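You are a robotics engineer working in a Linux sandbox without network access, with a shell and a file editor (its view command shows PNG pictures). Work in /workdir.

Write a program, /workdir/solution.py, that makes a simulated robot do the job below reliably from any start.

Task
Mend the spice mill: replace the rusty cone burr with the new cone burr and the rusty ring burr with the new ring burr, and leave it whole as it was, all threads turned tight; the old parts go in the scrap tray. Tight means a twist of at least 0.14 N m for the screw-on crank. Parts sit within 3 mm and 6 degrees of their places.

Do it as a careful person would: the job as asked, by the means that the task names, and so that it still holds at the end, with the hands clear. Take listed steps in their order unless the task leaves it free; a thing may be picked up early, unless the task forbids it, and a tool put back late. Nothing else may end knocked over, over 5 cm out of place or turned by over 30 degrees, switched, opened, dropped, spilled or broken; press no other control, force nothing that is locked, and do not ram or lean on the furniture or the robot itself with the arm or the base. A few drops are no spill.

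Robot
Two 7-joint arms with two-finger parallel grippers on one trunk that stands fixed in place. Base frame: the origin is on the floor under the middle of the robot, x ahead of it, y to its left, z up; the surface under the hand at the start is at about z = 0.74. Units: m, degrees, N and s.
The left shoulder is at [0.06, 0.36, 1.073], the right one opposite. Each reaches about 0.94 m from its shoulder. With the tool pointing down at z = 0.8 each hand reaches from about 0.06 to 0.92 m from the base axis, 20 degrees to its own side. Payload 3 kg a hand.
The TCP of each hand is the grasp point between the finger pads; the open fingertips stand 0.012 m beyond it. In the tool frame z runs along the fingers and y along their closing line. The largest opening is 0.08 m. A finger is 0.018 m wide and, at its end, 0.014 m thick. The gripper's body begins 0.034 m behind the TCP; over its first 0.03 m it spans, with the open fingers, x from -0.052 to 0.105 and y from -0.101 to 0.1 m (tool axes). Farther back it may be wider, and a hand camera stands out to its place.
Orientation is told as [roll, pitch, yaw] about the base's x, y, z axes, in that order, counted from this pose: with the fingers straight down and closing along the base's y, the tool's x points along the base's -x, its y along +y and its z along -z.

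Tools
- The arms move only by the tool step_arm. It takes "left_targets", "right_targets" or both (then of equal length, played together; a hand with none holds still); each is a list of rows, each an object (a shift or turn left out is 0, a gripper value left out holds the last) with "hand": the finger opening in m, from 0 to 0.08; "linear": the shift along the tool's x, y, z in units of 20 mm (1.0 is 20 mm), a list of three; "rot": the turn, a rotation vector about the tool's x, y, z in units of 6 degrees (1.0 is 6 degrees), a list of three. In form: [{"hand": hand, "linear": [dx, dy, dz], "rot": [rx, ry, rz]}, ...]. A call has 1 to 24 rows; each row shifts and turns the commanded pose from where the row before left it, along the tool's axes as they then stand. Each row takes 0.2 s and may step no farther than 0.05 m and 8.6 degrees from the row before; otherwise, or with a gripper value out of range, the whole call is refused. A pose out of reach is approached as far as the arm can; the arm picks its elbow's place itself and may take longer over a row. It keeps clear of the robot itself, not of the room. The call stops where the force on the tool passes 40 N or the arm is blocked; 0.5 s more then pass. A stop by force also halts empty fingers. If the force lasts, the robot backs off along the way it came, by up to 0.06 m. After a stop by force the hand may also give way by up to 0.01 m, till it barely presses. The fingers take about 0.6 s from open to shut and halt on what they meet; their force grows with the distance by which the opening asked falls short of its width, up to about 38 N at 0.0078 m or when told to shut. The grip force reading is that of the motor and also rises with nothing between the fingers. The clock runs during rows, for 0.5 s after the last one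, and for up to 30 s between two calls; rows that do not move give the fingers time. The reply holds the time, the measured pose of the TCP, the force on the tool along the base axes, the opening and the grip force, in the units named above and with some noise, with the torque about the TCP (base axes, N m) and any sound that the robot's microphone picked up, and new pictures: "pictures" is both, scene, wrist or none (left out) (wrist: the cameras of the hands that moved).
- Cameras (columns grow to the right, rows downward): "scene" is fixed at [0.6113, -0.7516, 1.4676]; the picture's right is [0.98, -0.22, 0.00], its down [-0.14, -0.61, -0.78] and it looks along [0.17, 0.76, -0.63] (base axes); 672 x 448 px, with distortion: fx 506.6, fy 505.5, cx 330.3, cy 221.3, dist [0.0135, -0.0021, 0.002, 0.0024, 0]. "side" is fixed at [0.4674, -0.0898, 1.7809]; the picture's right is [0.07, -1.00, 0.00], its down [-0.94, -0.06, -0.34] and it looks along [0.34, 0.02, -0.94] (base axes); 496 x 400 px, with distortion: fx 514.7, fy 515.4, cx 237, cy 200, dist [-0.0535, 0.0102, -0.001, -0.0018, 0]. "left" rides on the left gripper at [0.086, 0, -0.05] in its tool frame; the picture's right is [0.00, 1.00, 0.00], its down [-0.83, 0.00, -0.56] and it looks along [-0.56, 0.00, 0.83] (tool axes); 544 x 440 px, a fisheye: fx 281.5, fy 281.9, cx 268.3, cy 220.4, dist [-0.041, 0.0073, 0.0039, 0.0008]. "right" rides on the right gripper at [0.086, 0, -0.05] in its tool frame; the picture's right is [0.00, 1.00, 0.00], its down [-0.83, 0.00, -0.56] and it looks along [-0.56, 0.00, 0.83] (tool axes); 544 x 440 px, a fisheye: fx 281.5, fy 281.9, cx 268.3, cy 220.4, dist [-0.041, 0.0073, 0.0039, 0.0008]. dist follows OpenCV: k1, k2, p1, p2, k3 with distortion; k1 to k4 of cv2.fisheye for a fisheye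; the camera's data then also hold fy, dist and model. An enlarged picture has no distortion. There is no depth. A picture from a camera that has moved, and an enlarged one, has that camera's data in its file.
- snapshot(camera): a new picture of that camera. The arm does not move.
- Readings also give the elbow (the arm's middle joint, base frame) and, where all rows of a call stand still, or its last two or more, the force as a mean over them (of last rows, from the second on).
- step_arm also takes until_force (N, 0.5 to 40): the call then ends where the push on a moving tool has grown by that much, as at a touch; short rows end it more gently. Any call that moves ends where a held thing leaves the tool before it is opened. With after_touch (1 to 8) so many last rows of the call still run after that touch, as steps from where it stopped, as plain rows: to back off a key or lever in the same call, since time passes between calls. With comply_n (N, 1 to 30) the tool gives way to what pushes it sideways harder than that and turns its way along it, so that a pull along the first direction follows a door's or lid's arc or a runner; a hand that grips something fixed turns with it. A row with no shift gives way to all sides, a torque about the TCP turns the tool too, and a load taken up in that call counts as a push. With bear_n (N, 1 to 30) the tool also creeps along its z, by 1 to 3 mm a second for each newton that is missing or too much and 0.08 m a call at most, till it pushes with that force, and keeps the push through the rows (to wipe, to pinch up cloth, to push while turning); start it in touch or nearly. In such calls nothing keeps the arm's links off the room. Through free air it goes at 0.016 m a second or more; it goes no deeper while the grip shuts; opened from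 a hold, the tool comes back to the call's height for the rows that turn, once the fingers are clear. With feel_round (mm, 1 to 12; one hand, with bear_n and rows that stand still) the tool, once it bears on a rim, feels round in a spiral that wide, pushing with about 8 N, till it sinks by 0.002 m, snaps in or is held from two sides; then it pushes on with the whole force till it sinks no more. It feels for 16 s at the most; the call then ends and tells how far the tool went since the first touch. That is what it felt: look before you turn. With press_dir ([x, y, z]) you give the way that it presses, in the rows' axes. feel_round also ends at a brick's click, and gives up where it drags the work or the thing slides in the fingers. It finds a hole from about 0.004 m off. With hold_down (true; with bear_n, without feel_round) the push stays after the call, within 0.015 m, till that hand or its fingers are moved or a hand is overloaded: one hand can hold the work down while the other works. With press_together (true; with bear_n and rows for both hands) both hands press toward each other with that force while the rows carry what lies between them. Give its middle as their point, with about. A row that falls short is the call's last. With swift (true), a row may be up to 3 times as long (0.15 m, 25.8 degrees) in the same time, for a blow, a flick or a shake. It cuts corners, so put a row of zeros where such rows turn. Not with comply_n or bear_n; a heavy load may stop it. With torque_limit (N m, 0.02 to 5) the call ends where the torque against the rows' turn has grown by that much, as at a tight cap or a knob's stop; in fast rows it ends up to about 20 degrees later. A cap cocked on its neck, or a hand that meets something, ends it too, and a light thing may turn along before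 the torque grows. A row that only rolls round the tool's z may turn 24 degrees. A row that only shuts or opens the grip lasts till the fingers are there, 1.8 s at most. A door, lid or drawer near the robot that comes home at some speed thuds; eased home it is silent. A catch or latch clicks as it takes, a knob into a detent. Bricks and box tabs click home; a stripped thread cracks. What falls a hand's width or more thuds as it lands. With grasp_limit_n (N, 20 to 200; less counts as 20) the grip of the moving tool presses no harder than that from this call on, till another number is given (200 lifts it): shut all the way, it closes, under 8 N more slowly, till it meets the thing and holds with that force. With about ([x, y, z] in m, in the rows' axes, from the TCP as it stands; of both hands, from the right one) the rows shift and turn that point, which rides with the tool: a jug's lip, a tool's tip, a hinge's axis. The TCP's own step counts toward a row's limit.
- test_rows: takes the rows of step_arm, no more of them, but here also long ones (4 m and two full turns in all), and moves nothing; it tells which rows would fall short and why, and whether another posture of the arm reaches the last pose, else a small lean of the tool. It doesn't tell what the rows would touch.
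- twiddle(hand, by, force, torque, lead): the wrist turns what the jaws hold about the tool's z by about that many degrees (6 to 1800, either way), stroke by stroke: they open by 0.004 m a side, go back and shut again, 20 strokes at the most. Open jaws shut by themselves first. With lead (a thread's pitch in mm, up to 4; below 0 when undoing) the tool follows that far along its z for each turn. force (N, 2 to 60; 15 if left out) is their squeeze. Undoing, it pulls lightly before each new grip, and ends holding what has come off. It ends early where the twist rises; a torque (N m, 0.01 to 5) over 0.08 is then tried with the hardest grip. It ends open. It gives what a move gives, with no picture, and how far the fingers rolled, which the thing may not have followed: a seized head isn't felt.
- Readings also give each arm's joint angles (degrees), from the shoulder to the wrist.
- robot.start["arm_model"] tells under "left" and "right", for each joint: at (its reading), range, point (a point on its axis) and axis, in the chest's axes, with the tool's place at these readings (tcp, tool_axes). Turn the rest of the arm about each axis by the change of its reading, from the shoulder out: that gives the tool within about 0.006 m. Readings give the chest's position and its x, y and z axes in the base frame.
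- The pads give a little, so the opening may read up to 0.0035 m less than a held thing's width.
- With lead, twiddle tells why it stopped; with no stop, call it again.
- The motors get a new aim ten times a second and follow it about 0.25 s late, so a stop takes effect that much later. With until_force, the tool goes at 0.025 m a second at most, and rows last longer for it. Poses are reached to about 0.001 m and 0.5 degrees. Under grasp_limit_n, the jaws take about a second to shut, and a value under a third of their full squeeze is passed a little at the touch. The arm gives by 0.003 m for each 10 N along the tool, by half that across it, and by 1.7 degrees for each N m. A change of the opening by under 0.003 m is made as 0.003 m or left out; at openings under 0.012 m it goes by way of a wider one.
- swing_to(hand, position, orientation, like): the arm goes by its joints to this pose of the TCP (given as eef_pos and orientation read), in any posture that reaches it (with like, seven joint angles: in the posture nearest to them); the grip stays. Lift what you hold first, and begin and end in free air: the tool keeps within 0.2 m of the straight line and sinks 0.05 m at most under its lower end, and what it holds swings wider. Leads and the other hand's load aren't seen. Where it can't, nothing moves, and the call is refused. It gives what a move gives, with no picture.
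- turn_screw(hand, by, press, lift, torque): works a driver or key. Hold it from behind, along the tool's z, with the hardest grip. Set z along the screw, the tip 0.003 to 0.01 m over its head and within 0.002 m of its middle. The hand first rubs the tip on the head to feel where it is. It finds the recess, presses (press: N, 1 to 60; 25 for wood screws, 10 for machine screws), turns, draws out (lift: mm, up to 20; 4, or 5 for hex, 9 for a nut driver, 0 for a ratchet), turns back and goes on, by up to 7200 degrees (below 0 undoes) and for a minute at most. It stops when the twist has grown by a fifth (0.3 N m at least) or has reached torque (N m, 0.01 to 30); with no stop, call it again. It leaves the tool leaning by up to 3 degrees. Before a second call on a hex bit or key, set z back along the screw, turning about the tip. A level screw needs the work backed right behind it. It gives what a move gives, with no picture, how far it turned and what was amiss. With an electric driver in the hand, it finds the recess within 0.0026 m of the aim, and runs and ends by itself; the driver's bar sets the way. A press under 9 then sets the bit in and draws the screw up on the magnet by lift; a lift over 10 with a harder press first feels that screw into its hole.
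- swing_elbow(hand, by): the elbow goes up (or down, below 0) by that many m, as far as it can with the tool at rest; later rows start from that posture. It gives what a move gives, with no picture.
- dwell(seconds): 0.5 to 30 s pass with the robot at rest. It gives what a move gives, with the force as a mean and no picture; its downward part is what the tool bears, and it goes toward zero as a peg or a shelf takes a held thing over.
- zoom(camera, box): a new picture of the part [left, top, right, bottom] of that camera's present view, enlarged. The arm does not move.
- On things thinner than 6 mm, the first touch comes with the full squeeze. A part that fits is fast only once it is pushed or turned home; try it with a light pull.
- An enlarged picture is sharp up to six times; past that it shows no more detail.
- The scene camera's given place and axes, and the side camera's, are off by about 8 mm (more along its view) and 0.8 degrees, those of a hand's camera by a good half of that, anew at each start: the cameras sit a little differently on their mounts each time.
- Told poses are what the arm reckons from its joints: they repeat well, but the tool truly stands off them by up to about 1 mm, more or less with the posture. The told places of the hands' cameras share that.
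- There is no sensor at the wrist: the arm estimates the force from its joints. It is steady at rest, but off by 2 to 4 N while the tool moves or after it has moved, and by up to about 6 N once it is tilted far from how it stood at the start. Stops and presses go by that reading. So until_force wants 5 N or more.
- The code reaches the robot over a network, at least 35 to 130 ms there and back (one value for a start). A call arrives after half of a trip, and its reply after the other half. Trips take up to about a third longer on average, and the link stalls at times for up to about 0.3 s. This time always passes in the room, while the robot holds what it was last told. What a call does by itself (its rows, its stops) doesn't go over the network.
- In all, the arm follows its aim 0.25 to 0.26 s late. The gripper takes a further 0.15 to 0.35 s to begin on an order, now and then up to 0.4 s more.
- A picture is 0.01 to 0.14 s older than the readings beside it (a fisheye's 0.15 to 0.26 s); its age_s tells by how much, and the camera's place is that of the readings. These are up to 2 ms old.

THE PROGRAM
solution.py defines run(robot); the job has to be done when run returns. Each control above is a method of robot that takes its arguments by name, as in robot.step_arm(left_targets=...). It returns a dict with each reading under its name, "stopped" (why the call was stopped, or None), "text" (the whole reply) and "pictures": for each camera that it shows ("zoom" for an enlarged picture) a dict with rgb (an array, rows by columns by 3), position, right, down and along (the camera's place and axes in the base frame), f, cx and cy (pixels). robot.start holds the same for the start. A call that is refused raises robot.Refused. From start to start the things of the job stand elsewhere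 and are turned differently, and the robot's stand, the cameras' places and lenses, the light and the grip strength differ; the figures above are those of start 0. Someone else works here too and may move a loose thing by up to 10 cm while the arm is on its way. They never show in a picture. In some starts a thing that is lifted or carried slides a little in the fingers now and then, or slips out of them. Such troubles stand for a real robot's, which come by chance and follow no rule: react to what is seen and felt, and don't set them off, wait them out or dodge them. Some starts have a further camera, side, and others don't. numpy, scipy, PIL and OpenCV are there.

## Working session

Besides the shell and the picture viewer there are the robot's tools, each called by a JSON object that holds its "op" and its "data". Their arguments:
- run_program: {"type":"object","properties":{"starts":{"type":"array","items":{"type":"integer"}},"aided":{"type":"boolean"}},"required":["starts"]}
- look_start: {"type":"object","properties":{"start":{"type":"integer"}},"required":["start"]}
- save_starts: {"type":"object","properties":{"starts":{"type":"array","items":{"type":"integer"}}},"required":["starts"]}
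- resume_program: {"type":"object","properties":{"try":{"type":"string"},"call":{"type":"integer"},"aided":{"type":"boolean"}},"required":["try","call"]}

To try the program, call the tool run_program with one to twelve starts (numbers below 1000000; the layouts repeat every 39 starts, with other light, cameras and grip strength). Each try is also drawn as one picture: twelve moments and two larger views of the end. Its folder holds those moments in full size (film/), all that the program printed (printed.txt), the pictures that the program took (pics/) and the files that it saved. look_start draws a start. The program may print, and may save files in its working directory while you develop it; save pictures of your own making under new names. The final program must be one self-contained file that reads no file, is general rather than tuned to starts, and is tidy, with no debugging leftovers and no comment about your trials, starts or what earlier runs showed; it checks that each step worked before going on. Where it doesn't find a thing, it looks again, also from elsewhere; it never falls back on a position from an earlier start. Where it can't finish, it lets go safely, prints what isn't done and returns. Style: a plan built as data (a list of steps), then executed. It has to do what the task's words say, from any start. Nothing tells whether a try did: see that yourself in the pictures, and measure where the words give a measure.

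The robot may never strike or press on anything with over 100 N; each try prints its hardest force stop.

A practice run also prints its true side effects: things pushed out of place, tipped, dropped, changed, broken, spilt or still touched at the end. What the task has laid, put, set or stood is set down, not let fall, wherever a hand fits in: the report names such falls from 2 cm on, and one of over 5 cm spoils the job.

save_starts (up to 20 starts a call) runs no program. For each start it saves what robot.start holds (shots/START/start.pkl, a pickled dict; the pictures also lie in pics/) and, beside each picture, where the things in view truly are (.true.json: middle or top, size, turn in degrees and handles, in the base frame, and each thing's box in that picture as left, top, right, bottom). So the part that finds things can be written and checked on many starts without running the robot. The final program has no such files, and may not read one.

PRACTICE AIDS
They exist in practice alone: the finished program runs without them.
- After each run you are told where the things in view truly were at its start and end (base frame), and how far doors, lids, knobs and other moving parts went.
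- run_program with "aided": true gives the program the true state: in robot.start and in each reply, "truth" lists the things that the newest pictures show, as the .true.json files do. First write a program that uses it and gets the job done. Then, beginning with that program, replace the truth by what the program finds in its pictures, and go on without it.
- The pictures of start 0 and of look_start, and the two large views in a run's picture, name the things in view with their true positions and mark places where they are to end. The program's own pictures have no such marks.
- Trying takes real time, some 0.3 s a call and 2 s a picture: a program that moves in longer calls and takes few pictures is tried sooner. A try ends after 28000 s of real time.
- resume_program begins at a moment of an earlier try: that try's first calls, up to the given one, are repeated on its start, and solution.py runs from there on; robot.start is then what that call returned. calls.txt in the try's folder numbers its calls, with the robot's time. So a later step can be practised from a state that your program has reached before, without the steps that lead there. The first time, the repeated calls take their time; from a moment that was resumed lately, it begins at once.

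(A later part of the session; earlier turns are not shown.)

```bash
cd /workdir; cat src/g_plan.py src/h_job.py src/dev.py; cat build.sh
```

```text
class Planner:
    """Chooses arms, hand poses and parking places."""

    def __init__(self, robot, arms, things, table):
        self.robot, self.arms, self.things, self.table = robot, arms, things, table

    def clearance(self, arm, joints, part):
        """Least gap between the arm and the things, leaving out those that it is working on."""
        place, tool, joint_points, joint_axes = arm.chain(joints)
        balls = hand_balls(0.08 if part is None else 0.066 if part.fallen() else part.opening)
        forearm = [joint_points[:, 4] * (1 - back) + joint_points[:, 3] * back + side * joint_axes[:, 5]
                   for back in (0, 0.3) for side in (-0.06, 0.06)]
        points = np.hstack([place[:, None] + balls[:, :3] @ tool.swapaxes(1, 2), np.stack(forearm, 1)])
        radii = np.r_[balls[:, 3], [0.065] * len(forearm)]
        gap = np.where(points[..., 2] - radii < TABLE, -1, self.table.gap(points) - radii)
        for thing in self.things.values():
            if thing is not part and thing.place is not None and thing.where != "hand":
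                gaps = np.min([block_gap(points, *block) for block in thing.blocks()], 0) - radii
                if part and "mill" in (thing.name, thing.where):
                    gaps[apart(place, thing.place) < 0.01] = 1
                gap = np.minimum(gap, gaps * (2.5 if thing.name == "tray" else 1))
        for other in self.arms:
            if other is not arm:
                away = apart(points, other.home) - 0.12
                gap = np.minimum(gap, np.maximum(away, other.home[2] - 0.02 - points[..., 2]) - radii)
        return gap.min(1)

    def route(self, start, targets, roll=0):
        """Corners of the way up, across and down to each target, with a roll there."""
        start = np.broadcast_to(start, targets.shape)
        return [start, *(at_height(pose, np.maximum(pose[..., 2], TRAVEL)) for pose in (start, targets)),
                targets, targets + [0, 0, 0, roll, 0]]

    def rate(self, arm, targets, part=None, roll=0, from_home=False):
        """Each target with its yaw wound the better way round, and a score that is positive if it can be reached."""
        start, joints = (arm.home, arm.home_joints) if from_home else (arm.pose, arm.joints)
        near = wrap(targets[:, 3] - start[3])
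        both = np.vstack([targets, targets])
        both[:, 3] = start[3] + np.r_[near, near - 360 * np.sign(near)]
        joints, score = np.tile(joints, (len(both), 1)), np.ones(len(both))
        corners, margin = self.route(start, both, roll), part.margin if part else MARGIN
        for leg in range(1, len(corners)):
            for poses in between(corners[leg - 1], corners[leg], 0.04, 15):
                joints, spare = arm.follow(joints, poses)
                score = np.minimum(score, (spare - 3) / (25 if leg > 2 else 1))
                if leg > 2:
                    score = np.minimum(score, (self.clearance(arm, joints, part) - margin) / 0.03)
        score *= 1 - np.abs(both[:, 3] - start[3]) / 3600
        better = score.reshape(2, -1).argmax(0) * len(targets) + np.arange(len(targets))
        return both[better], score[better]

    def choose(self, arm, targets, merits, part=None, roll=0):
        """The best target that the robot, too, says it can reach, if need be by way of home; or None."""
        for other in self.arms:
            if other is not arm:
                other.go_home()
        enough = 0.6 * np.minimum(self.rate(arm, targets, part, roll, from_home=True)[1], merits).max()
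        for least in (max(enough, 0), 0):
            wound, scores = self.rate(arm, targets, part, roll)
            scores = np.minimum(scores, merits)
            for _ in range(6):
                if scores.max() <= least:
                    break
                target = wound[scores.argmax()]
                corners = self.route(arm.pose, target)
                poses = [*np.linspace(corners[1], corners[2], 18), target]
                reply = self.robot.test_rows(**{f"{arm.hand}_targets": arm.rows(poses)})
                if not any("fall short" in key for key in reply):
                    return target
                scores[(np.abs(wound - target) < [0.05, 0.05, 1, 25, 90]).all(1)] = 0
            arm.go_home()
        return None

    def free_spots(self, arm, part, count=12):
        """Bare places on the table for a part, well away from everything else yet near the mill and the arm.

        A part that is only passing through goes where either arm can take it on."""
        spots = grid(np.arange(0.38, 0.7, 0.035), np.arange(-0.56, 0.43, 0.035), [TABLE])
        room = self.table.lookup(self.table.to_taken, spots) + 0.05
        for thing in self.things.values():
            if thing.place is not None:
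                room = np.minimum(room, np.min([block_gap(spots, *block) for block in thing.blocks()], 0))
        room -= part.radius
        merit = np.minimum(room, 0.12) - 0.15 * apart(spots, self.things["mill"].place)
        merit += np.minimum(spots[:, 0] - 0.48, 0)
        for taker in [arm] if part.goal == "table" else self.arms:
            merit += np.minimum(0.64 - apart(spots, taker.shoulder), 0)
        return spots[[index for index in np.argsort(-merit) if room[index] > 0.03][:count]]

    def tray_spots(self, part):
        tray = self.things["tray"]
        spots = tray.place + grid([-0.04, 0, 0.04], [-0.018, 0, 0.018], [TRAY_FLOOR - TABLE]) @ rotation(tray.yaw).T
        for other in self.things.values():
            if other.where == "tray" and other is not part:
                spots = spots[apart(spots, other.place) > part.radius + other.radius + 0.015]
        return spots

    def places(self, arm, part, goal, tilt, turns):
        """Hand poses that put a part, held at one of the turns, down at a goal; their merits; the roll needed there."""
        mill = self.things["mill"]
        if goal == "mill":
            spots = [at_height(mill.place, part.seat)]
            yaws = mill.yaw + part.built + np.asarray(turns) if part.period else part.turns
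        else:
            spots = self.tray_spots(part) if goal == "tray" else self.free_spots(arm, part)
            yaws = np.arange(0, 360, 20 if tilt else 60)
        if not len(spots):
            raise Trouble(f"there is no room for the {part.name}")
        targets = np.array([[*spot + part.hold * UP, yaw, tilt] for spot in spots for yaw in yaws])
        merits = np.linspace(0.9, 0.7 if goal == "table" else 0.9, len(targets)) + 0.1 * (goal != "table")
        if part.fallen():
            merits *= (2 + np.cos(np.radians(targets[:, 3] - turns[0]))) / 3    # its top towards the robot
        return targets, merits, -150 if (part.name, goal) == ("crank", "mill") else 0

    def transfer(self, part):
        """Arm, grip, hand pose and next stop for a part: its goal if one arm can do it well, else the table."""
        grips = part.rest.grips[:1] if part.where == "mill" else part.rest.grips
        direct = [] if part.fallen() else grips[:1] if part.goal == "mill" else grips
        ways = [(grip, "table") for grip in grips] + [(grip._replace(worth=4 * grip.worth), part.goal) for grip in direct]
        options = []
        for arm in self.arms:
            at_work = np.linalg.norm(arm.pose[:3] - arm.home[:3]) > 0.05
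            for grip, stop in ways:
                grasps = part.grasps(grip)
                scores, merits = self.rate(arm, grasps, part, from_home=True)[1], 1.0
                if scores.max() > 0:
                    targets, merits, roll = self.places(arm, part, stop, part.righted(grip, grip.tilts[0]), grip.turns)
                    merits = np.minimum(merits, self.rate(arm, targets, part, roll, from_home=True)[1])
                    merits = part.promise(grasps) * (merits if part.period and stop == "mill" else merits.max())
                value = np.minimum(scores, merits).max() * grip.worth * (1.1 if at_work else 1)
                options.append((value, arm, grip, merits, stop))
        for value, arm, grip, merits, stop in sorted(options, key=lambda option: -option[0]):
            grasp = self.choose(arm, part.grasps(grip), merits, part) if value > 0 else None
            if grasp is not None:
                return arm, grip, grasp, stop
        raise Blocked(f"no arm can take the {part.name}")

    def viewpoint(self, arm, point, turn, tilt, height, aside=0.0):
        """A hand pose that shows a point from a height, drawn towards the shoulder as far as need be; or None."""
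        outward = (point - arm.shoulder)[:2]
        yaw = np.degrees(np.arctan2(outward[1], outward[0])) - arm.side * turn
        pose = np.array([*point + rotation(yaw) @ [0.05 * tilt / LEAN, aside, 0], yaw, tilt])
        poses = at_height(pose, height) - np.outer(np.arange(7) * 0.025, [*outward / np.linalg.norm(outward), 0, 0, 0])
        poses = poses[[arm.shows(pose, point) for pose in poses]]
        return self.choose(arm, poses, np.linspace(0.4, 0.2, len(poses))) if len(poses) else None


class Job:
    """The steps of the plan."""

    def __init__(self, robot):
        self.arms = [Arm(robot, "right"), Arm(robot, "left")]
        self.things = make_things()
        self.mill = self.things["mill"]
        self.table = TableMap()
        self.eyes = Eyes(self.things, self.table)
        self.planner = Planner(robot, self.arms, self.things, self.table)

    def survey(self):
        for arm, (_, pose) in zip(self.arms, LOOKOUTS):
            arm.through(np.array(pose, float))
        for arm in self.arms:
            self.table.add(arm.snapshot())

    def find(self, *names):
        for name in names:
            thing = self.things[name]
            while not any(self.eyes.find(arm, thing) for arm in self.lookouts(thing)):
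                if not thing.doubts:
                    raise Hopeless(f"the {name} is not to be found")
                thing.doubts = []

    def lookouts(self, thing):
        """Bring a camera to one place after another, beginning with where a thing last was."""
        places = LOOKOUTS
        if thing.place is not None:
            places = sorted(LOOKOUTS, key=lambda place: apart(place[1], thing.place))
            arm = min(self.arms, key=lambda arm: apart(arm.pose, thing.place))
            for turn, tilt in (0, 0), (90, 25):
                pose = self.planner.viewpoint(arm, thing.place, turn, tilt, TRAVEL + 0.03)
                if pose is not None:
                    arm.travel(pose)
                    yield arm
        for hand, pose in places:
            arm, pose = self.arms[hand == "left"], np.array(pose, float)
            if np.abs(arm.pose - pose)[:3].max() > 0.01:
                pose = self.planner.choose(arm, pose[None], 1.0)
                if pose is None:
                    continue
                arm.travel(pose)
            yield arm

    def calibrate(self, hand):
        """Calibrate a hand camera on the hopper's rim, then note how the parts are turned on the mill."""
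        arm, hopper = self.arms[hand == "left"], self.things["hopper"]
        for _ in range(3):
            sightings = []
            for view in CALIBRATION_VIEWS:
                pose = self.planner.viewpoint(arm, hopper.point(0.0545), *view)
                if pose is not None:
                    arm.travel(pose)
                    sightings += filter(None, [self.eyes.rim(arm)])
            if len(sightings) > 1 and self.eyes.calibrate(arm, sightings):
                self.eyes.sight(arm, self.mill)
                for part in hopper, self.things["crank"]:
                    self.eyes.sight(arm, part)
                    part.built = part.yaw - self.mill.yaw
                return
            self.find("mill")
        raise Trouble(f"the {hand} camera cannot be calibrated")

    def move(self, name, goal, tidy=True):
        """Bring a part to its goal, by way of the table if need be, and start afresh after each mishap."""
        part, arm = self.things[name], None
        part.goal = goal
        for _ in range(20):
            try:
                if arm:
                    self.clear_hand(arm, part)
                self.find(*[thing.name for thing in self.things.values() if not thing.seen])
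                if part.where == goal == "tray":
                    return
                stop = "table"
                if part.where != "hand":
                    arm, grip, grasp, stop = self.planner.transfer(part)
                    log("transfer", name, arm.hand, grasp, grip.righting, grip.worth, stop)
                    self.pick(arm, part, grip, grasp)
                if self.put(arm, part, stop) and stop == goal:
                    return
            except Trouble as trouble:
                print(f"Trying again: {trouble}.")
                log("TROUBLE", trouble)
                blocked = isinstance(trouble, Blocked)
                if part.where in ("table", "tray") and (part.fallen() if blocked else not isinstance(trouble, Moved)):
                    part.doubts.append(part.place)
                    part.seen = False
                if blocked:
                    part.margin = max(part.margin - 0.004, -0.006)
                if blocked and tidy:
                    self.make_room(part)
        raise Hopeless(f"the {name} did not get to the {goal}")

    def make_room(self, part):
        """Move aside the parts that stand close to one that cannot be taken."""
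        for other in self.things.values():
            if other.loose and other is not part and other.where == "table" and apart(other.place, part.place) < 0.1:
                self.move(other.name, "table", tidy=False)

    def withdraw(self):
        """Set down whatever is still held, and take the hands away."""
        for arm in self.arms:
            if arm.load:
                self.put(arm, arm.load, "table")
            arm.let_go()
            arm.go_home()

    def clear_hand(self, arm, part):
        """Rise with the part if it is still held, else with open fingers."""
        arm.rest()
        if arm.load and not part.held_by(arm):
            part.where, part.place, part.seen = "table", at_height(arm.pose[:3], TABLE), False
        if part.where != "hand":
            arm.let_go()
        arm.rise()

    def check_grip(self, arm, part):
        if not part.held_by(arm):
            raise Trouble(f"the {part.name} is not in the {arm.hand} hand")

    def pick(self, arm, part, grip, grasp):
        """Correct the grasp by sight on the way down, grip, free the part if it is on the mill, and lift it."""
        turn = grasp[3] - part.yaw
        part.tried.append(grasp[3:].copy())
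        back = -tool_axes(grasp)[:, 2] if part.fallen() else UP
        arm.travel(at_height(grasp, TRAVEL))
        arm.grip(grip.opening)
        for thing, away in (self.mill if part.where == "mill" else part, 0.045), (part, 0.025):
            if self.eyes.sight(arm, thing) > 0.012:
                raise Moved(f"the {thing.name} has been moved")
            grasp[:3] = part.grasps(grip)[0, :3]
            grasp[3] += wrap(part.yaw + turn - grasp[3], part.period or 360)
            arm.settle(grasp + [*away * back, 0, 0])
        if not arm.probe(grasp):
            arm.settle(grasp)
        elif not part.fallen() or np.linalg.norm((arm.pose - grasp)[:3]) > 0.016:
            raise Trouble(f"the hand met something on its way to the {part.name}")
        arm.grip(0)
        self.check_grip(arm, part)
        part.turn, part.offset = turn, tool_axes(grasp).T @ (part.place - grasp[:3])
        part.doubts, part.tried = [], []
        part.upright = part.righted(grip, grasp[4])
        if (part.name, part.where) == ("crank", "mill"):
            self.unscrew(arm, part)
        if part.where == "mill":
            if arm.probe(at_height(arm.pose, part.seat + part.hold + part.entry + 0.006), force=2 * TOUCH):
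                raise Trouble(f"the {part.name} does not come off")
        part.where, arm.load = "hand", part
        arm.rise()
        self.check_grip(arm, part)

    def put(self, arm, part, goal):
        """Carry the part to its goal, set it down and let go; tells whether it is seen to sit right."""
        targets, merits, roll = self.planner.places(arm, part, goal, part.upright, [part.turn])
        target = self.planner.choose(arm, targets, merits, part, roll)
        log("put", part.name, goal, target)
        if target is None:
            raise Trouble(f"the {arm.hand} arm cannot put the {part.name} down")
        spot = target[:3] - part.hold * UP
        arm.travel(at_height(target, TRAVEL))
        self.check_grip(arm, part)
        if goal != "table":
            before = self.things[goal].place
            if self.eyes.sight(arm, self.things[goal]) > 0.012:
                raise Moved(f"the {goal} has been moved")
            spot += self.things[goal].place - before
        if part.fallen():
            arm.through(at_height(target, TABLE + 0.09))
            arm.probe(at_height(target, TABLE + 0.0135), 0.003)
        else:
            self.lower(arm, part, goal, spot, target)
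        part.where, part.place, part.yaw, arm.load = goal, spot, arm.pose[3] - part.turn, None
        part.margin = MARGIN
        if (part.name, goal) == ("crank", "mill"):
            self.screw(arm, part)
            off = self.tighten(arm, part)
        else:
            off = self.release(arm, part)
        askew = wrap(part.yaw - self.mill.yaw - part.built, 180) if part.name == "hopper" else 0
        log("settled", off * 1e3, askew)
        arm.rise()
        return part.seen and (goal != "mill" or (off < 0.004 and abs(askew) < 4))

    def release(self, arm, part):
        """Let go of a part and look at it from above; gives how far it is from where it was set."""
        arm.let_go()
        arm.through(at_height(arm.pose, arm.pose[2] + 0.045))
        part.seen = not part.fallen()
        return self.eyes.sight(arm, part) if part.seen else 0

    def lower(self, arm, part, goal, spot, target):
        """Bring the foot of the held part down on a spot, by sight and then by touch."""
        for above in (0.02, 0.006):
            if not self.eyes.in_hand(arm, part) and goal == "mill":
                raise Trouble(f"the {part.name} sits askew in the hand")
            target[:3] = spot - tool_axes(target) @ part.offset
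            arm.settle(at_height(target, min(target[2] + above + (part.entry if goal == "mill" else 0.01), TRAVEL)))
            self.check_grip(arm, part)
        rest = target[2]
        touched = arm.probe(at_height(target, rest - (0.005 if goal == "mill" else 0.012)), 0.003)
        log("touch", touched, (arm.pose[2] - rest) * 1000)
        if goal == "mill" and arm.pose[2] > rest + 0.002:
            arm.feel()
            log("feel", (arm.pose[2] - rest) * 1000, (arm.pose - target)[:2] * 1000)
        self.check_grip(arm, part)
        if abs(arm.pose[2] - rest) > (0.003 if goal == "mill" else 0.012):
            raise Trouble(f"the {part.name} does not go down on the {goal}")

    def stroke(self, arm, crank, way, most=STROKE, **options):
        """Turn the crank up (way 1) or down (-1) its thread as far as the wrist goes."""
        before = arm.pose[3]
        angle = min((arm.roll_room()[way > 0] - 15) // 30 * 30, STROKE, most)
        stop = arm.roll(way * angle, **options) if angle > 0 else None
        crank.wound -= (arm.pose[3] - before) / 360
        crank.seat = crank.place[2] = HUB + PITCH * np.clip(TURNS - crank.wound, 0, TURNS)
        log("stroke", crank.wound, arm.pose, stop and stop[:60])

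    def regrip(self, arm, crank, way):
        """Let go of the hub, turn back and grip it again."""
        angle = -way * min((arm.roll_room()[way < 0] - 15) // 30 * 30, STROKE)
        pose = np.array([*crank.point(crank.hold), arm.pose[3] + angle, 0])
        arm.grip(crank.opening)
        if angle:
            arm.roll(angle)
        arm.settle(pose)
        arm.grip(0)
        self.check_grip(arm, crank)

    def comes_off(self, arm):
        """Try the crank with a light pull; it stays in the hand, raised if it is free."""
        pose = arm.pose
        held = arm.probe(at_height(pose, pose[2] + 0.006), 0.002)
        log("pull", held, (arm.pose[2] - pose[2]) * 1000)
        if held:
            arm.through(pose)
        return not held

    def unscrew(self, arm, crank):
        while crank.wound > -TURNS:
            self.stroke(arm, crank, 1, lead=PITCH)
            if crank.wound < 1 and self.comes_off(arm):
                crank.wound, crank.seat = 0, HUB + PITCH * TURNS
                return
            self.regrip(arm, crank, 1)
        raise Trouble("the crank does not come off")

    def screw(self, arm, crank):
        """Start the thread under a light push, check that it holds, and run the crank nearly to its end."""
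        caught, end = False, TURNS - 0.1
        self.stroke(arm, crank, -1, bear_n=4)
        for _ in range(4 * TURNS):
            self.regrip(arm, crank, -1)
            self.stroke(arm, crank, -1, 360 * (end - crank.wound), lead=PITCH, torque_limit=TWIST)
            if crank.wound > end - 0.05:
                return
            if crank.wound > 1.2 and not caught:
                caught = not self.comes_off(arm)
                if not caught:
                    crank.wound, crank.seat = 0, HUB + PITCH * TURNS
                    crank.where, arm.load = "hand", crank
                    raise Trouble("the thread did not catch")
        raise Trouble("the crank jams on its thread")

    def tighten(self, arm, crank):
        """Turn on bit by bit with the hardest grip, until the crank is seen to stay behind the hand."""
        self.release(arm, crank)
        for _ in range(20):
            before = crank.yaw
            self.regrip(arm, crank, -1)
            self.stroke(arm, crank, -1, 30, lead=PITCH, per_row=3, torque_limit=TWIST)
            crank.place = at_height(self.mill.place, crank.seat)
            off = self.release(arm, crank)
            log("tighten", wrap(crank.yaw - before), wrap(crank.yaw - self.mill.yaw - crank.built))
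            if abs(wrap(crank.yaw - before)) < 4:
                return off
        raise Trouble("the crank does not get tight")


def run(robot):
    job = Job(robot)
    for index, (action, *arguments) in enumerate(PLAN):
        try:
            getattr(job, action)(*arguments)
        except (Trouble, Hopeless, robot.Refused) as trouble:
            print(f"Stopped: {trouble}. Not done: {PLAN[index:]}")
            try:
                job.withdraw()
            except (Trouble, robot.Refused) as further:
                print(f"The hands could not be taken away: {further}.")
            return
    print("The mill is mended.")


np.set_printoptions(precision=3, suppress=True, linewidth=200)
NAMES = {"mill": "spice mill", "tray": "scrap", "crank": "screw-on crank", "hopper": "hopper", "rusty ring": "rusty ring burr",
         "rusty cone": "rusty cone burr", "new ring": "new ring burr", "new cone": "new cone burr"}
class D: t = 0; calls = 0; fresh = {}
def log(*a):
    with open('log.txt', 'a') as f: print(f"[{D.t:.0f} #{D.calls}]", *[round(float(x), 2) if isinstance(x, (float, np.floating)) else x for x in a], file=f)
class Spy:
    def __init__(s, robot):
        s.robot = robot; s.start = robot.start; s.Refused = robot.Refused; s.note(robot.start)
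    def note(s, r):
        D.t = r.get('time', D.t)
        if r.get('truth'): D.fresh = {t['name']: t for t in r['truth']}
        return r
    def __getattr__(s, name):
        def call(**k):
            r = s.note(getattr(s.robot, name)(**k)); D.calls += name != 'test_rows'
            if r.get('stopped') and 'as much as was asked' not in r['stopped'] and 'torque grew' not in r['stopped']: log('STOP', name, r['stopped'][:90])
            if 'heard' in r.get('text', ''): log('HEARD', r['text'][r['text'].find('heard'):].split('\n')[0])
            return r
        return call
def truth(thing, pose):
    t = D.fresh.get(NAMES[thing.name])
    if t is None: return ()
    if thing.name == 'tray': return 'err', (pose[:2] - t['top'][:2]) * 1e3
    c = np.array(t['centre']); yaw = t['yaw']
    if thing.name == 'mill': c = c - rotation(yaw) @ [0, -0.003, 0]
    if thing.name == 'crank': c = c - rotation(yaw + 90) @ [0.0305, 0, 0]
    if t['tilt'] > 12: return 'truth', t['centre'], t['tilt'], yaw
    return 'err', (pose[:3] - [*c[:2], t['foot_top_z'][0]]) * 1e3, 'tilt', t['tilt']
_run = run
def run(robot):
    _run(Spy(robot))
#!/bin/bash
cd /workdir/src; cat "$@" > ../solution.py; python3 -m py_compile ../solution.py && wc -l ../solution.py
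```

```bash
cd /workdir; ./mk; rm -rf src_v4_bak; cp -r src src_v4_bak
```

```text
1276 ../solution.py
```

{"op": "run_program", "data": {"starts": [78,96,79,81,83,84,86,87,89,90,92,93]}}

```text
start 78: the program ran to its end; ended at 351 s after 228 calls; force stops 0; side effects: none; picture: runs/042_start78/film.png
truly, at the start (base frame, m): spice mill middle [0.791, -0.103, 0.824], turned -87.0 degrees; new cone burr middle [0.72, -0.309, 0.761], turned 37.0 degrees; new ring burr middle [0.71, -0.221, 0.752], turned -17.0 degrees; hopper middle [0.794, -0.103, 0.865], turned -87.0 degrees; screw-on crank middle [0.824, -0.102, 0.915], turned -87.0 degrees; rusty cone burr middle [0.794, -0.103, 0.849], turned -87.0 degrees; rusty ring burr middle [0.794, -0.103, 0.84], turned -87.0 degrees; scrap top [0.775, 0.17, 0.744], turned -90.0 degrees; scrap tray middle [0.775, 0.17, 0.752], turned -90.0 degrees
truly, at the end (base frame, m): spice mill middle [0.791, -0.103, 0.824], turned -87.0 degrees; new cone burr middle [0.72, -0.309, 0.761], turned 37.0 degrees; new ring burr middle [0.71, -0.221, 0.752], turned -17.0 degrees; hopper middle [0.395, -0.436, 0.771], turned 99.0 degrees; screw-on crank middle [0.529, -0.133, 0.759], turned -166.0 degrees; rusty cone burr middle [0.794, -0.103, 0.849], turned -87.0 degrees; rusty ring burr middle [0.794, -0.103, 0.84], turned -87.0 degrees; scrap top [0.775, 0.17, 0.744], turned -90.0 degrees
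Trying again: the right arm was stopped: stopped in row 7 (right hand): the held thing left the tool; the commanded pose is now the measured one.
Stopped: the hopper is not to be found. Not done: [('move', 'hopper', 'table'), ('move', 'rusty ring', 'tray'), ('move', 'rusty cone', 'tray'), ('move', 'new cone', 'mill'), ('move', 'new ring', 'mill'), ('move', 'hopper', 'mill'), ('move', 'crank', 'mill'), ('withdraw',)]

start 96: the program ran to its end; ended at 740 s after 500 calls; force stops 0; side effects: none; picture: runs/042_start96/film.png
truly, at the start (base frame, m): spice mill middle [0.464, 0.031, 0.824], turned -87.0 degrees; new cone burr middle [0.591, -0.096, 0.761], turned 33.0 degrees; new ring burr middle [0.579, -0.226, 0.752], turned -25.0 degrees; hopper middle [0.467, 0.031, 0.865], turned -87.0 degrees; screw-on crank middle [0.498, 0.033, 0.915], turned -87.0 degrees; rusty cone burr middle [0.467, 0.031, 0.849], turned -87.0 degrees; rusty ring burr middle [0.467, 0.031, 0.84], turned -87.0 degrees; scrap top [0.575, 0.27, 0.744], turned -90.0 degrees; scrap tray middle [0.575, 0.27, 0.752], turned -90.0 degrees
truly, at the end (base frame, m): spice mill middle [0.464, 0.031, 0.824], turned -87.0 degrees; new cone burr middle [0.467, 0.031, 0.849], turned 34.0 degrees; new ring burr middle [0.467, 0.032, 0.84], turned -20.0 degrees; hopper middle [0.467, 0.032, 0.865], turned 91.0 degrees; screw-on crank middle [0.498, 0.032, 0.915], turned -89.0 degrees; rusty cone burr middle [0.617, 0.251, 0.765], turned -124.0 degrees; rusty ring burr middle [0.576, 0.289, 0.756], turned -6.0 degrees; scrap top [0.576, 0.27, 0.744], turned -90.0 degrees; scrap tray middle [0.576, 0.27, 0.752], turned -90.0 degrees
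Trying again: the right arm was stopped: stopped in row 9 (right hand): the held thing left the tool; the commanded pose is now the measured one.
Trying again: the right arm was stopped: stopped in row 6 (right hand): the held thing left the tool; the commanded pose is now the measured one.
The mill is mended.

start 79: the program ran to its end; ended at 701 s after 480 calls; force stops 0; side effects: none; picture: runs/042_start79/film.png
truly, at the start (base frame, m): spice mill middle [0.569, -0.043, 0.824], turned -82.0 degrees; new cone burr middle [0.773, -0.311, 0.761], turned -4.0 degrees; new ring burr middle [0.65, -0.191, 0.752], turned 51.0 degrees; hopper middle [0.572, -0.042, 0.865], turned -82.0 degrees; screw-on crank middle [0.602, -0.039, 0.915], turned -82.0 degrees; rusty cone burr middle [0.572, -0.042, 0.849], turned -82.0 degrees; rusty ring burr middle [0.572, -0.042, 0.84], turned -82.0 degrees; scrap top [0.675, 0.27, 0.744], turned -90.0 degrees
truly, at the end (base frame, m): spice mill middle [0.569, -0.042, 0.824], turned -83.0 degrees; new cone burr middle [0.572, -0.042, 0.849], turned -6.0 degrees; new ring burr middle [0.572, -0.041, 0.84], turned 51.0 degrees; hopper middle [0.572, -0.041, 0.865], turned -83.0 degrees; screw-on crank middle [0.602, -0.039, 0.915], turned -85.0 degrees; rusty cone burr middle [0.634, 0.252, 0.765], turned 150.0 degrees; rusty ring burr middle [0.675, 0.288, 0.756], turned -16.0 degrees; scrap top [0.675, 0.27, 0.744], turned -90.0 degrees; scrap tray middle [0.675, 0.27, 0.752], turned -90.0 degrees
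The mill is mended.

start 81: the program ran to its end; ended at 750 s after 517 calls; force stops 0; side effects: none; picture: runs/042_start81/film.png
truly, at the start (base frame, m): spice mill middle [0.649, -0.116, 0.824], turned -104.0 degrees; new cone burr middle [0.596, -0.326, 0.761], turned -107.0 degrees; new ring burr middle [0.778, -0.186, 0.752], turned -175.0 degrees; hopper middle [0.652, -0.116, 0.865], turned -104.0 degrees; screw-on crank middle [0.681, -0.123, 0.915], turned -104.0 degrees; rusty cone burr middle [0.652, -0.116, 0.849], turned -104.0 degrees; rusty ring burr middle [0.652, -0.116, 0.84], turned -104.0 degrees; scrap top [0.675, 0.22, 0.744], turned -90.0 degrees
truly, at the end (base frame, m): spice mill middle [0.649, -0.115, 0.824], turned -104.0 degrees; new cone burr middle [0.652, -0.116, 0.849], turned -137.0 degrees; new ring burr middle [0.652, -0.116, 0.84], turned -6.0 degrees; hopper middle [0.653, -0.116, 0.865], turned -103.0 degrees; screw-on crank middle [0.681, -0.124, 0.915], turned -106.0 degrees; rusty cone burr middle [0.637, 0.204, 0.765], turned 66.0 degrees; rusty ring burr middle [0.676, 0.236, 0.756], turned -84.0 degrees; scrap top [0.675, 0.22, 0.744], turned -90.0 degrees
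The mill is mended.

start 83: the program ran to its end; ended at 691 s after 471 calls; force stops 0; side effects: none; picture: runs/042_start83/film.png
truly, at the start (base frame, m): spice mill middle [0.632, 0.054, 0.824], turned -94.0 degrees; new cone burr middle [0.761, -0.216, 0.761], turned -91.0 degrees; new ring burr middle [0.627, -0.187, 0.752], turned -150.0 degrees; hopper middle [0.635, 0.054, 0.865], turned -94.0 degrees; screw-on crank middle [0.666, 0.052, 0.915], turned -94.0 degrees; rusty cone burr middle [0.635, 0.054, 0.849], turned -94.0 degrees; rusty ring burr middle [0.635, 0.054, 0.84], turned -94.0 degrees; scrap top [0.675, 0.22, 0.744], turned -90.0 degrees; scrap tray middle [0.675, 0.22, 0.752], turned -90.0 degrees
truly, at the end (base frame, m): spice mill middle [0.632, 0.054, 0.824], turned -94.0 degrees; new cone burr middle [0.635, 0.054, 0.849], turned -92.0 degrees; new ring burr middle [0.635, 0.055, 0.84], turned -150.0 degrees; hopper middle [0.635, 0.054, 0.865], turned -95.0 degrees; screw-on crank middle [0.665, 0.051, 0.915], turned -96.0 degrees; rusty cone burr middle [0.716, 0.2, 0.765], turned -4.0 degrees; rusty ring burr middle [0.675, 0.236, 0.756], turned -34.0 degrees; scrap top [0.675, 0.22, 0.744], turned -90.0 degrees
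The mill is mended.

start 84: the program ran to its end; ended at 842 s after 568 calls; force stops 0; side effects: none; picture: runs/042_start84/film.png
truly, at the start (base frame, m): spice mill middle [0.726, -0.084, 0.824], turned -84.0 degrees; new cone burr middle [0.597, -0.133, 0.761], turned 43.0 degrees; new ring burr middle [0.606, -0.23, 0.752], turned -78.0 degrees; hopper middle [0.729, -0.084, 0.865], turned -84.0 degrees; screw-on crank middle [0.759, -0.081, 0.915], turned -84.0 degrees; rusty cone burr middle [0.729, -0.084, 0.849], turned -84.0 degrees; rusty ring burr middle [0.729, -0.084, 0.84], turned -84.0 degrees; scrap top [0.725, 0.17, 0.744], turned -90.0 degrees; scrap tray middle [0.725, 0.17, 0.752], turned -90.0 degrees
truly, at the end (base frame, m): spice mill middle [0.726, -0.084, 0.824], turned -84.0 degrees; new cone burr middle [0.73, -0.083, 0.849], turned 52.0 degrees; new ring burr middle [0.729, -0.084, 0.84], turned -77.0 degrees; hopper middle [0.73, -0.083, 0.865], turned -84.0 degrees; screw-on crank middle [0.76, -0.082, 0.915], turned -88.0 degrees; rusty cone burr middle [0.686, 0.15, 0.765], turned 66.0 degrees; rusty ring burr middle [0.725, 0.188, 0.756], turned -89.0 degrees; scrap top [0.725, 0.17, 0.744], turned -90.0 degrees
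Trying again: the right arm was stopped: stopped in row 5 (right hand): the held thing left the tool; the commanded pose is now the measured one.
Trying again: the crank sits askew in the hand.
The mill is mended.

start 86: the program ran to its end; ended at 755 s after 513 calls; force stops 0; side effects: none; picture: runs/042_start86/film.png
truly, at the start (base frame, m): spice mill middle [0.62, -0.058, 0.824], turned -103.0 degrees; new cone burr middle [0.745, -0.002, 0.761], turned -82.0 degrees; new ring burr middle [0.587, -0.221, 0.752], turned -161.0 degrees; hopper middle [0.623, -0.059, 0.865], turned -103.0 degrees; screw-on crank middle [0.653, -0.066, 0.915], turned -103.0 degrees; rusty cone burr middle [0.623, -0.059, 0.849], turned -103.0 degrees; rusty ring burr middle [0.623, -0.059, 0.84], turned -103.0 degrees; scrap top [0.675, 0.22, 0.744], turned -90.0 degrees; scrap tray middle [0.675, 0.22, 0.752], turned -90.0 degrees
truly, at the end (base frame, m): spice mill middle [0.62, -0.058, 0.824], turned -103.0 degrees; new cone burr middle [0.623, -0.058, 0.849], turned -80.0 degrees; new ring burr middle [0.623, -0.058, 0.84], turned -161.0 degrees; hopper middle [0.624, -0.059, 0.865], turned -103.0 degrees; screw-on crank middle [0.653, -0.067, 0.915], turned -105.0 degrees; rusty cone burr middle [0.635, 0.201, 0.765], turned 77.0 degrees; rusty ring burr middle [0.676, 0.238, 0.756], turned -63.0 degrees; scrap top [0.675, 0.22, 0.744], turned -90.0 degrees
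Trying again: the right arm was stopped: stopped in row 4 (right hand): the held thing left the tool; the commanded pose is now the measured one.
The mill is mended.

start 87: the program ran to its end; ended at 710 s after 490 calls; force stops 0; side effects: none; picture: runs/042_start87/film.png
truly, at the start (base frame, m): spice mill middle [0.606, -0.019, 0.824], turned -106.0 degrees; new cone burr middle [0.617, -0.194, 0.761], turned -132.0 degrees; new ring burr middle [0.471, -0.143, 0.752], turned 120.0 degrees; hopper middle [0.609, -0.02, 0.865], turned -106.0 degrees; screw-on crank middle [0.638, -0.028, 0.915], turned -106.0 degrees; rusty cone burr middle [0.609, -0.02, 0.849], turned -106.0 degrees; rusty ring burr middle [0.609, -0.02, 0.84], turned -106.0 degrees; scrap top [0.675, 0.22, 0.744], turned -90.0 degrees
truly, at the end (base frame, m): spice mill middle [0.606, -0.019, 0.824], turned -106.0 degrees; new cone burr middle [0.609, -0.019, 0.849], turned -132.0 degrees; new ring burr middle [0.609, -0.019, 0.84], turned 119.0 degrees; hopper middle [0.608, -0.019, 0.865], turned -106.0 degrees; screw-on crank middle [0.638, -0.029, 0.915], turned -108.0 degrees; rusty cone burr middle [0.635, 0.202, 0.765], turned 97.0 degrees; rusty ring burr middle [0.675, 0.238, 0.756], turned -46.0 degrees; scrap top [0.675, 0.22, 0.744], turned -90.0 degrees
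The mill is mended.

start 89: the program ran to its end; ended at 785 s after 539 calls; force stops 0; side effects: none; picture: runs/042_start89/film.png
truly, at the start (base frame, m): spice mill middle [0.532, 0.027, 0.824], turned -138.0 degrees; new cone burr middle [0.579, -0.119, 0.761], turned -67.0 degrees; new ring burr middle [0.478, -0.266, 0.752], turned 7.0 degrees; hopper middle [0.534, 0.025, 0.865], turned -138.0 degrees; screw-on crank middle [0.555, 0.002, 0.915], turned -138.0 degrees; rusty cone burr middle [0.534, 0.025, 0.849], turned -138.0 degrees; rusty ring burr middle [0.534, 0.025, 0.84], turned -138.0 degrees; scrap top [0.575, 0.27, 0.744], turned -90.0 degrees; scrap tray middle [0.575, 0.27, 0.752], turned -90.0 degrees
truly, at the end (base frame, m): spice mill middle [0.532, 0.027, 0.824], turned -138.0 degrees; new cone burr middle [0.533, 0.025, 0.849], turned -66.0 degrees; new ring burr middle [0.533, 0.025, 0.84], turned 21.0 degrees; hopper middle [0.533, 0.025, 0.865], turned -139.0 degrees; screw-on crank middle [0.547, -0.003, 0.915], turned -154.0 degrees; rusty cone burr middle [0.614, 0.251, 0.765], turned -178.0 degrees; rusty ring burr middle [0.575, 0.288, 0.756], turned -59.0 degrees; scrap top [0.576, 0.27, 0.744], turned -90.0 degrees; scrap tray middle [0.576, 0.27, 0.752], turned -90.0 degrees
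Trying again: the right arm was stopped: stopped in row 5 (right hand): the held thing left the tool; the commanded pose is now the measured one.
Trying again: the right arm was stopped: stopped in row 4 (right hand): the held thing left the tool; the commanded pose is now the measured one.
Trying again: the right arm was stopped: stopped in row 7 (right hand): the held thing left the tool; the commanded pose is now the measured one.
The mill is mended.

start 90: the program ran to its end; ended at 933 s after 618 calls; force stops 0; side effects: none; picture: runs/042_start90/film.png
truly, at the start (base frame, m): spice mill middle [0.588, 0.016, 0.824], turned -93.0 degrees; new cone burr middle [0.561, -0.196, 0.761], turned 177.0 degrees; new ring burr middle [0.705, -0.119, 0.752], turned -79.0 degrees; hopper middle [0.591, 0.016, 0.865], turned -93.0 degrees; screw-on crank middle [0.621, 0.014, 0.915], turned -93.0 degrees; rusty cone burr middle [0.591, 0.016, 0.849], turned -93.0 degrees; rusty ring burr middle [0.591, 0.016, 0.84], turned -93.0 degrees; scrap top [0.725, 0.27, 0.744], turned -90.0 degrees; scrap tray middle [0.725, 0.27, 0.752], turned -90.0 degrees
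truly, at the end (base frame, m): spice mill middle [0.588, 0.016, 0.824], turned -93.0 degrees; new cone burr middle [0.591, 0.015, 0.849], turned -164.0 degrees; new ring burr middle [0.674, -0.043, 0.76], turned 144.0 degrees; hopper middle [0.484, -0.456, 0.771], turned -118.0 degrees; screw-on crank middle [0.669, -0.415, 0.759], turned -165.0 degrees; rusty cone burr middle [0.684, 0.253, 0.765], turned 114.0 degrees; rusty ring burr middle [0.725, 0.287, 0.756], turned -22.0 degrees; scrap top [0.725, 0.27, 0.744], turned -90.0 degrees
Trying again: the right arm was stopped: stopped in row 3 (right hand): the held thing left the tool; the commanded pose is now the measured one.
Trying again: the right arm was stopped: stopped in row 8 (right hand): the held thing left the tool; the commanded pose is now the measured one.
Trying again: the right arm was stopped: stopped in row 6 (right hand): the held thing left the tool; the commanded pose is now the measured one.
Trying again: the right arm was stopped: stopped in row 4 (right hand): the held thing left the tool; the commanded pose is now the measured one.
Trying again: the new ring has been moved.
Trying again: the new ring is not where it was.
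Trying again: the new ring has been moved.
Trying again: the new ring has been moved.
Trying again: the new ring has been moved.
Trying again: the new ring has been moved.
Trying again: the new ring has been moved.
Trying again: the new ring has been moved.
Trying again: the new ring has been moved.
Trying again: the new ring has been moved.
Trying again: the new ring has been moved.
Trying again: the new ring has been moved.
Trying again: the right hand does not reach its place.
Trying again: the new ring has been moved.
Trying again: the new ring has been moved.
Trying again: the new ring has been moved.
Trying again: the new ring is not in the left hand.
Trying again: the new ring has been moved.
Trying again: the new ring has been moved.
Stopped: the new ring did not get to the mill. Not done: [('move', 'new ring', 'mill'), ('move', 'hopper', 'mill'), ('move', 'crank', 'mill'), ('withdraw',)]

start 92: the program ran to its end; ended at 705 s after 488 calls; force stops 0; side effects: none; picture: runs/042_start92/film.png
truly, at the start (base frame, m): spice mill middle [0.769, 0.029, 0.824], turned -41.0 degrees; new cone burr middle [0.593, 0.006, 0.761], turned 124.0 degrees; new ring burr middle [0.789, -0.175, 0.752], turned 25.0 degrees; hopper middle [0.771, 0.031, 0.865], turned -41.0 degrees; screw-on crank middle [0.791, 0.055, 0.915], turned -41.0 degrees; rusty cone burr middle [0.771, 0.031, 0.849], turned -41.0 degrees; rusty ring burr middle [0.771, 0.031, 0.84], turned -41.0 degrees; scrap top [0.725, 0.27, 0.744], turned -90.0 degrees
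truly, at the end (base frame, m): spice mill middle [0.769, 0.029, 0.824], turned -41.0 degrees; new cone burr middle [0.772, 0.032, 0.849], turned 128.0 degrees; new ring burr middle [0.772, 0.032, 0.84], turned 25.0 degrees; hopper middle [0.771, 0.032, 0.865], turned -40.0 degrees; screw-on crank middle [0.792, 0.054, 0.915], turned -42.0 degrees; rusty cone burr middle [0.685, 0.251, 0.765], turned 100.0 degrees; rusty ring burr middle [0.726, 0.287, 0.756], turned -40.0 degrees; scrap top [0.726, 0.27, 0.744], turned -90.0 degrees
Trying again: the new cone is not where it was.
The mill is mended.

start 93: the program ran to its end; ended at 976 s after 661 calls; force stops 0; side effects: none; picture: runs/042_start93/film.png
truly, at the start (base frame, m): spice mill middle [0.538, -0.092, 0.824], turned -87.0 degrees; new cone burr middle [0.67, -0.219, 0.761], turned 177.0 degrees; new ring burr middle [0.469, -0.332, 0.752], turned 143.0 degrees; hopper middle [0.541, -0.091, 0.865], turned -87.0 degrees; screw-on crank middle [0.571, -0.09, 0.915], turned -87.0 degrees; rusty cone burr middle [0.541, -0.091, 0.849], turned -87.0 degrees; rusty ring burr middle [0.541, -0.091, 0.84], turned -87.0 degrees; scrap top [0.625, 0.22, 0.744], turned -90.0 degrees
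truly, at the end (base frame, m): spice mill middle [0.538, -0.091, 0.824], turned -88.0 degrees; new cone burr middle [0.541, -0.09, 0.849], turned -161.0 degrees; new ring burr middle [0.541, -0.09, 0.84], turned 143.0 degrees; hopper middle [0.541, -0.09, 0.865], turned -88.0 degrees; screw-on crank middle [0.571, -0.091, 0.915], turned -90.0 degrees; rusty cone burr middle [0.585, 0.203, 0.765], turned 133.0 degrees; rusty ring burr middle [0.625, 0.237, 0.756], turned -17.0 degrees; scrap top [0.625, 0.22, 0.744], turned -90.0 degrees; scrap tray middle [0.625, 0.22, 0.752], turned -90.0 degrees
Trying again: the rusty cone does not come off.
Trying again: the right arm was stopped: stopped in row 5 (right hand): the held thing left the tool; the commanded pose is now the measured one.
Trying again: the new cone is not where it was.
Trying again: the right arm was stopped: stopped in row 4 (right hand): the held thing left the tool; the commanded pose is now the measured one.
The mill is mended.
```

```bash
cd /workdir; cat lg.sh ev.sh; ./lg.sh 042_start78 0 400 220 | tail -50; ls runs/042_start78/pics | tail -60
```

```text
#!/bin/bash
# lg.sh run from to : compact log
grep -v "^\[[0-9]* #[0-9]*\] \(red\|rim\|stroke\|inhand\|touch\|settled\|calibrate\|pull\)" runs/$1/log.txt | sed 's/  */ /g; s/\[ /[/g; s/ \]/]/g' | awk -v a=${2:-0} -v b=${3:-99999} '{t=substr($1,2)+0} t>=a && t<=b' | cut -c1-${4:-170}
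#!/bin/bash
# events only
./lg.sh "$1" "$2" "$3" ${4:-150} | grep "=====\|DROP\|TROUBLE\|STOP\|transfer\|put \|LAB\|HEARD" | awk '{k=$0; sub(/^\[[^]]*\] /,"",k); if (k==p) n++; else {if(n) print "   x" n+1; n=0; print}; p=k}'
[4 #6] find mill table [0.798 -0.1 0.74] 0.53 [0.789 -0.101 0.746 2.724 0. 0.]
[36 #25] sight mill 0.67 [0.295 -0.084 0. -0.183 0. 0.]
[36 #26] sight hopper 0.73 [-0.177 0.084 0. -87.43 0. 0.]
[36 #27] sight crank 0.57 [0.436 0. 0. 2.482 0. 0.]
[65 #43] sight mill 0.7 [0. 0. 0. 0.085 0. 0.]
[65 #44] sight hopper 0.73 [-0.084 -0.084 0. -0.077 0. 0.]
[65 #45] sight crank 0.55 [0.415 -0.149 0. 0.075 0. 0.]
[73 #48] find tray table [0.774 0.172 0.74] 0.78 [0.774 0.169 0.74 0. 0. 0.]
[73 #50] find new ring table [0.702 -0.228 0.74] 0.61 [0.71 -0.221 0.74 0. 0. 0.]
[73 #52] find new cone table [0.726 -0.308 0.74] 0.51 [0.72 -0.309 0.74 0. 0. 0.]
[73 #54] find new cone table [0.686 -0.308 0.74] 0.5 [0.72 -0.309 0.74 0. 0. 0.]
[73 #54] transfer crank right [0.794 -0.104 0.914 77.557 0.] 0 1.0 table
[80 #57] sight mill 0.56 [0.436 -0.436 0. -0.074 0. 0.]
[86 #61] sight crank 0.51 [0.508 0.897 0. -0.315 0. 0.]
[204 #126] put crank table [0.52 -0.105 0.758 0. 0.]
[226 #139] sight crank 0.61 [1.245 0. 0. -0.54 0. 0.]
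[229 #140] transfer hopper right [0.794 -0.105 0.889 92.493 0.] 0 1.0 table
[235 #143] sight mill 0.61 [0.315 0.24 0. -0.091 0. 0.]
[238 #145] sight hopper 0.63 [0.212 0.212 0. 0.171 0. 0.]
[249 #152] put hopper table [0.52 -0.35 0.795 0. 0.]
[256 #155] STOP step_arm stopped in row 7 (right hand): the held thing left the tool; the commanded pose is now the
[256 #155] HEARD heard: thud
[256 #155] TROUBLE the right arm was stopped: stopped in row 7 (right hand): the held thing left the tool; the commanded pose is now the measured one
210_right.json
210_right.png
211_zoom.json
211_zoom.png
212_zoom.json
212_zoom.png
213_zoom.json
213_zoom.png
214_zoom.json
214_zoom.png
218_right.json
218_right.png
219_zoom.json
219_zoom.png
220_zoom.json
220_zoom.png
223_right.json
223_right.png
224_zoom.json
224_zoom.png
225_zoom.json
225_zoom.png
226_zoom.json
226_zoom.png
227_zoom.json
227_zoom.png
231_right.json
231_right.png
232_zoom.json
232_zoom.png
233_zoom.json
233_zoom.png
234_zoom.json
234_zoom.png
235_zoom.json
235_zoom.png
236_zoom.json
236_zoom.png
238_zoom.json
238_zoom.png
241_right.json
241_right.png
242_zoom.json
242_zoom.png
243_zoom.json
243_zoom.png
250_left.json
250_left.png
253_left.json
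253_left.png
254_zoom.json
254_zoom.png
257_left.json
257_left.png
258_zoom.json
258_zoom.png
259_zoom.json
259_zoom.png
260_zoom.json
260_zoom.png
```

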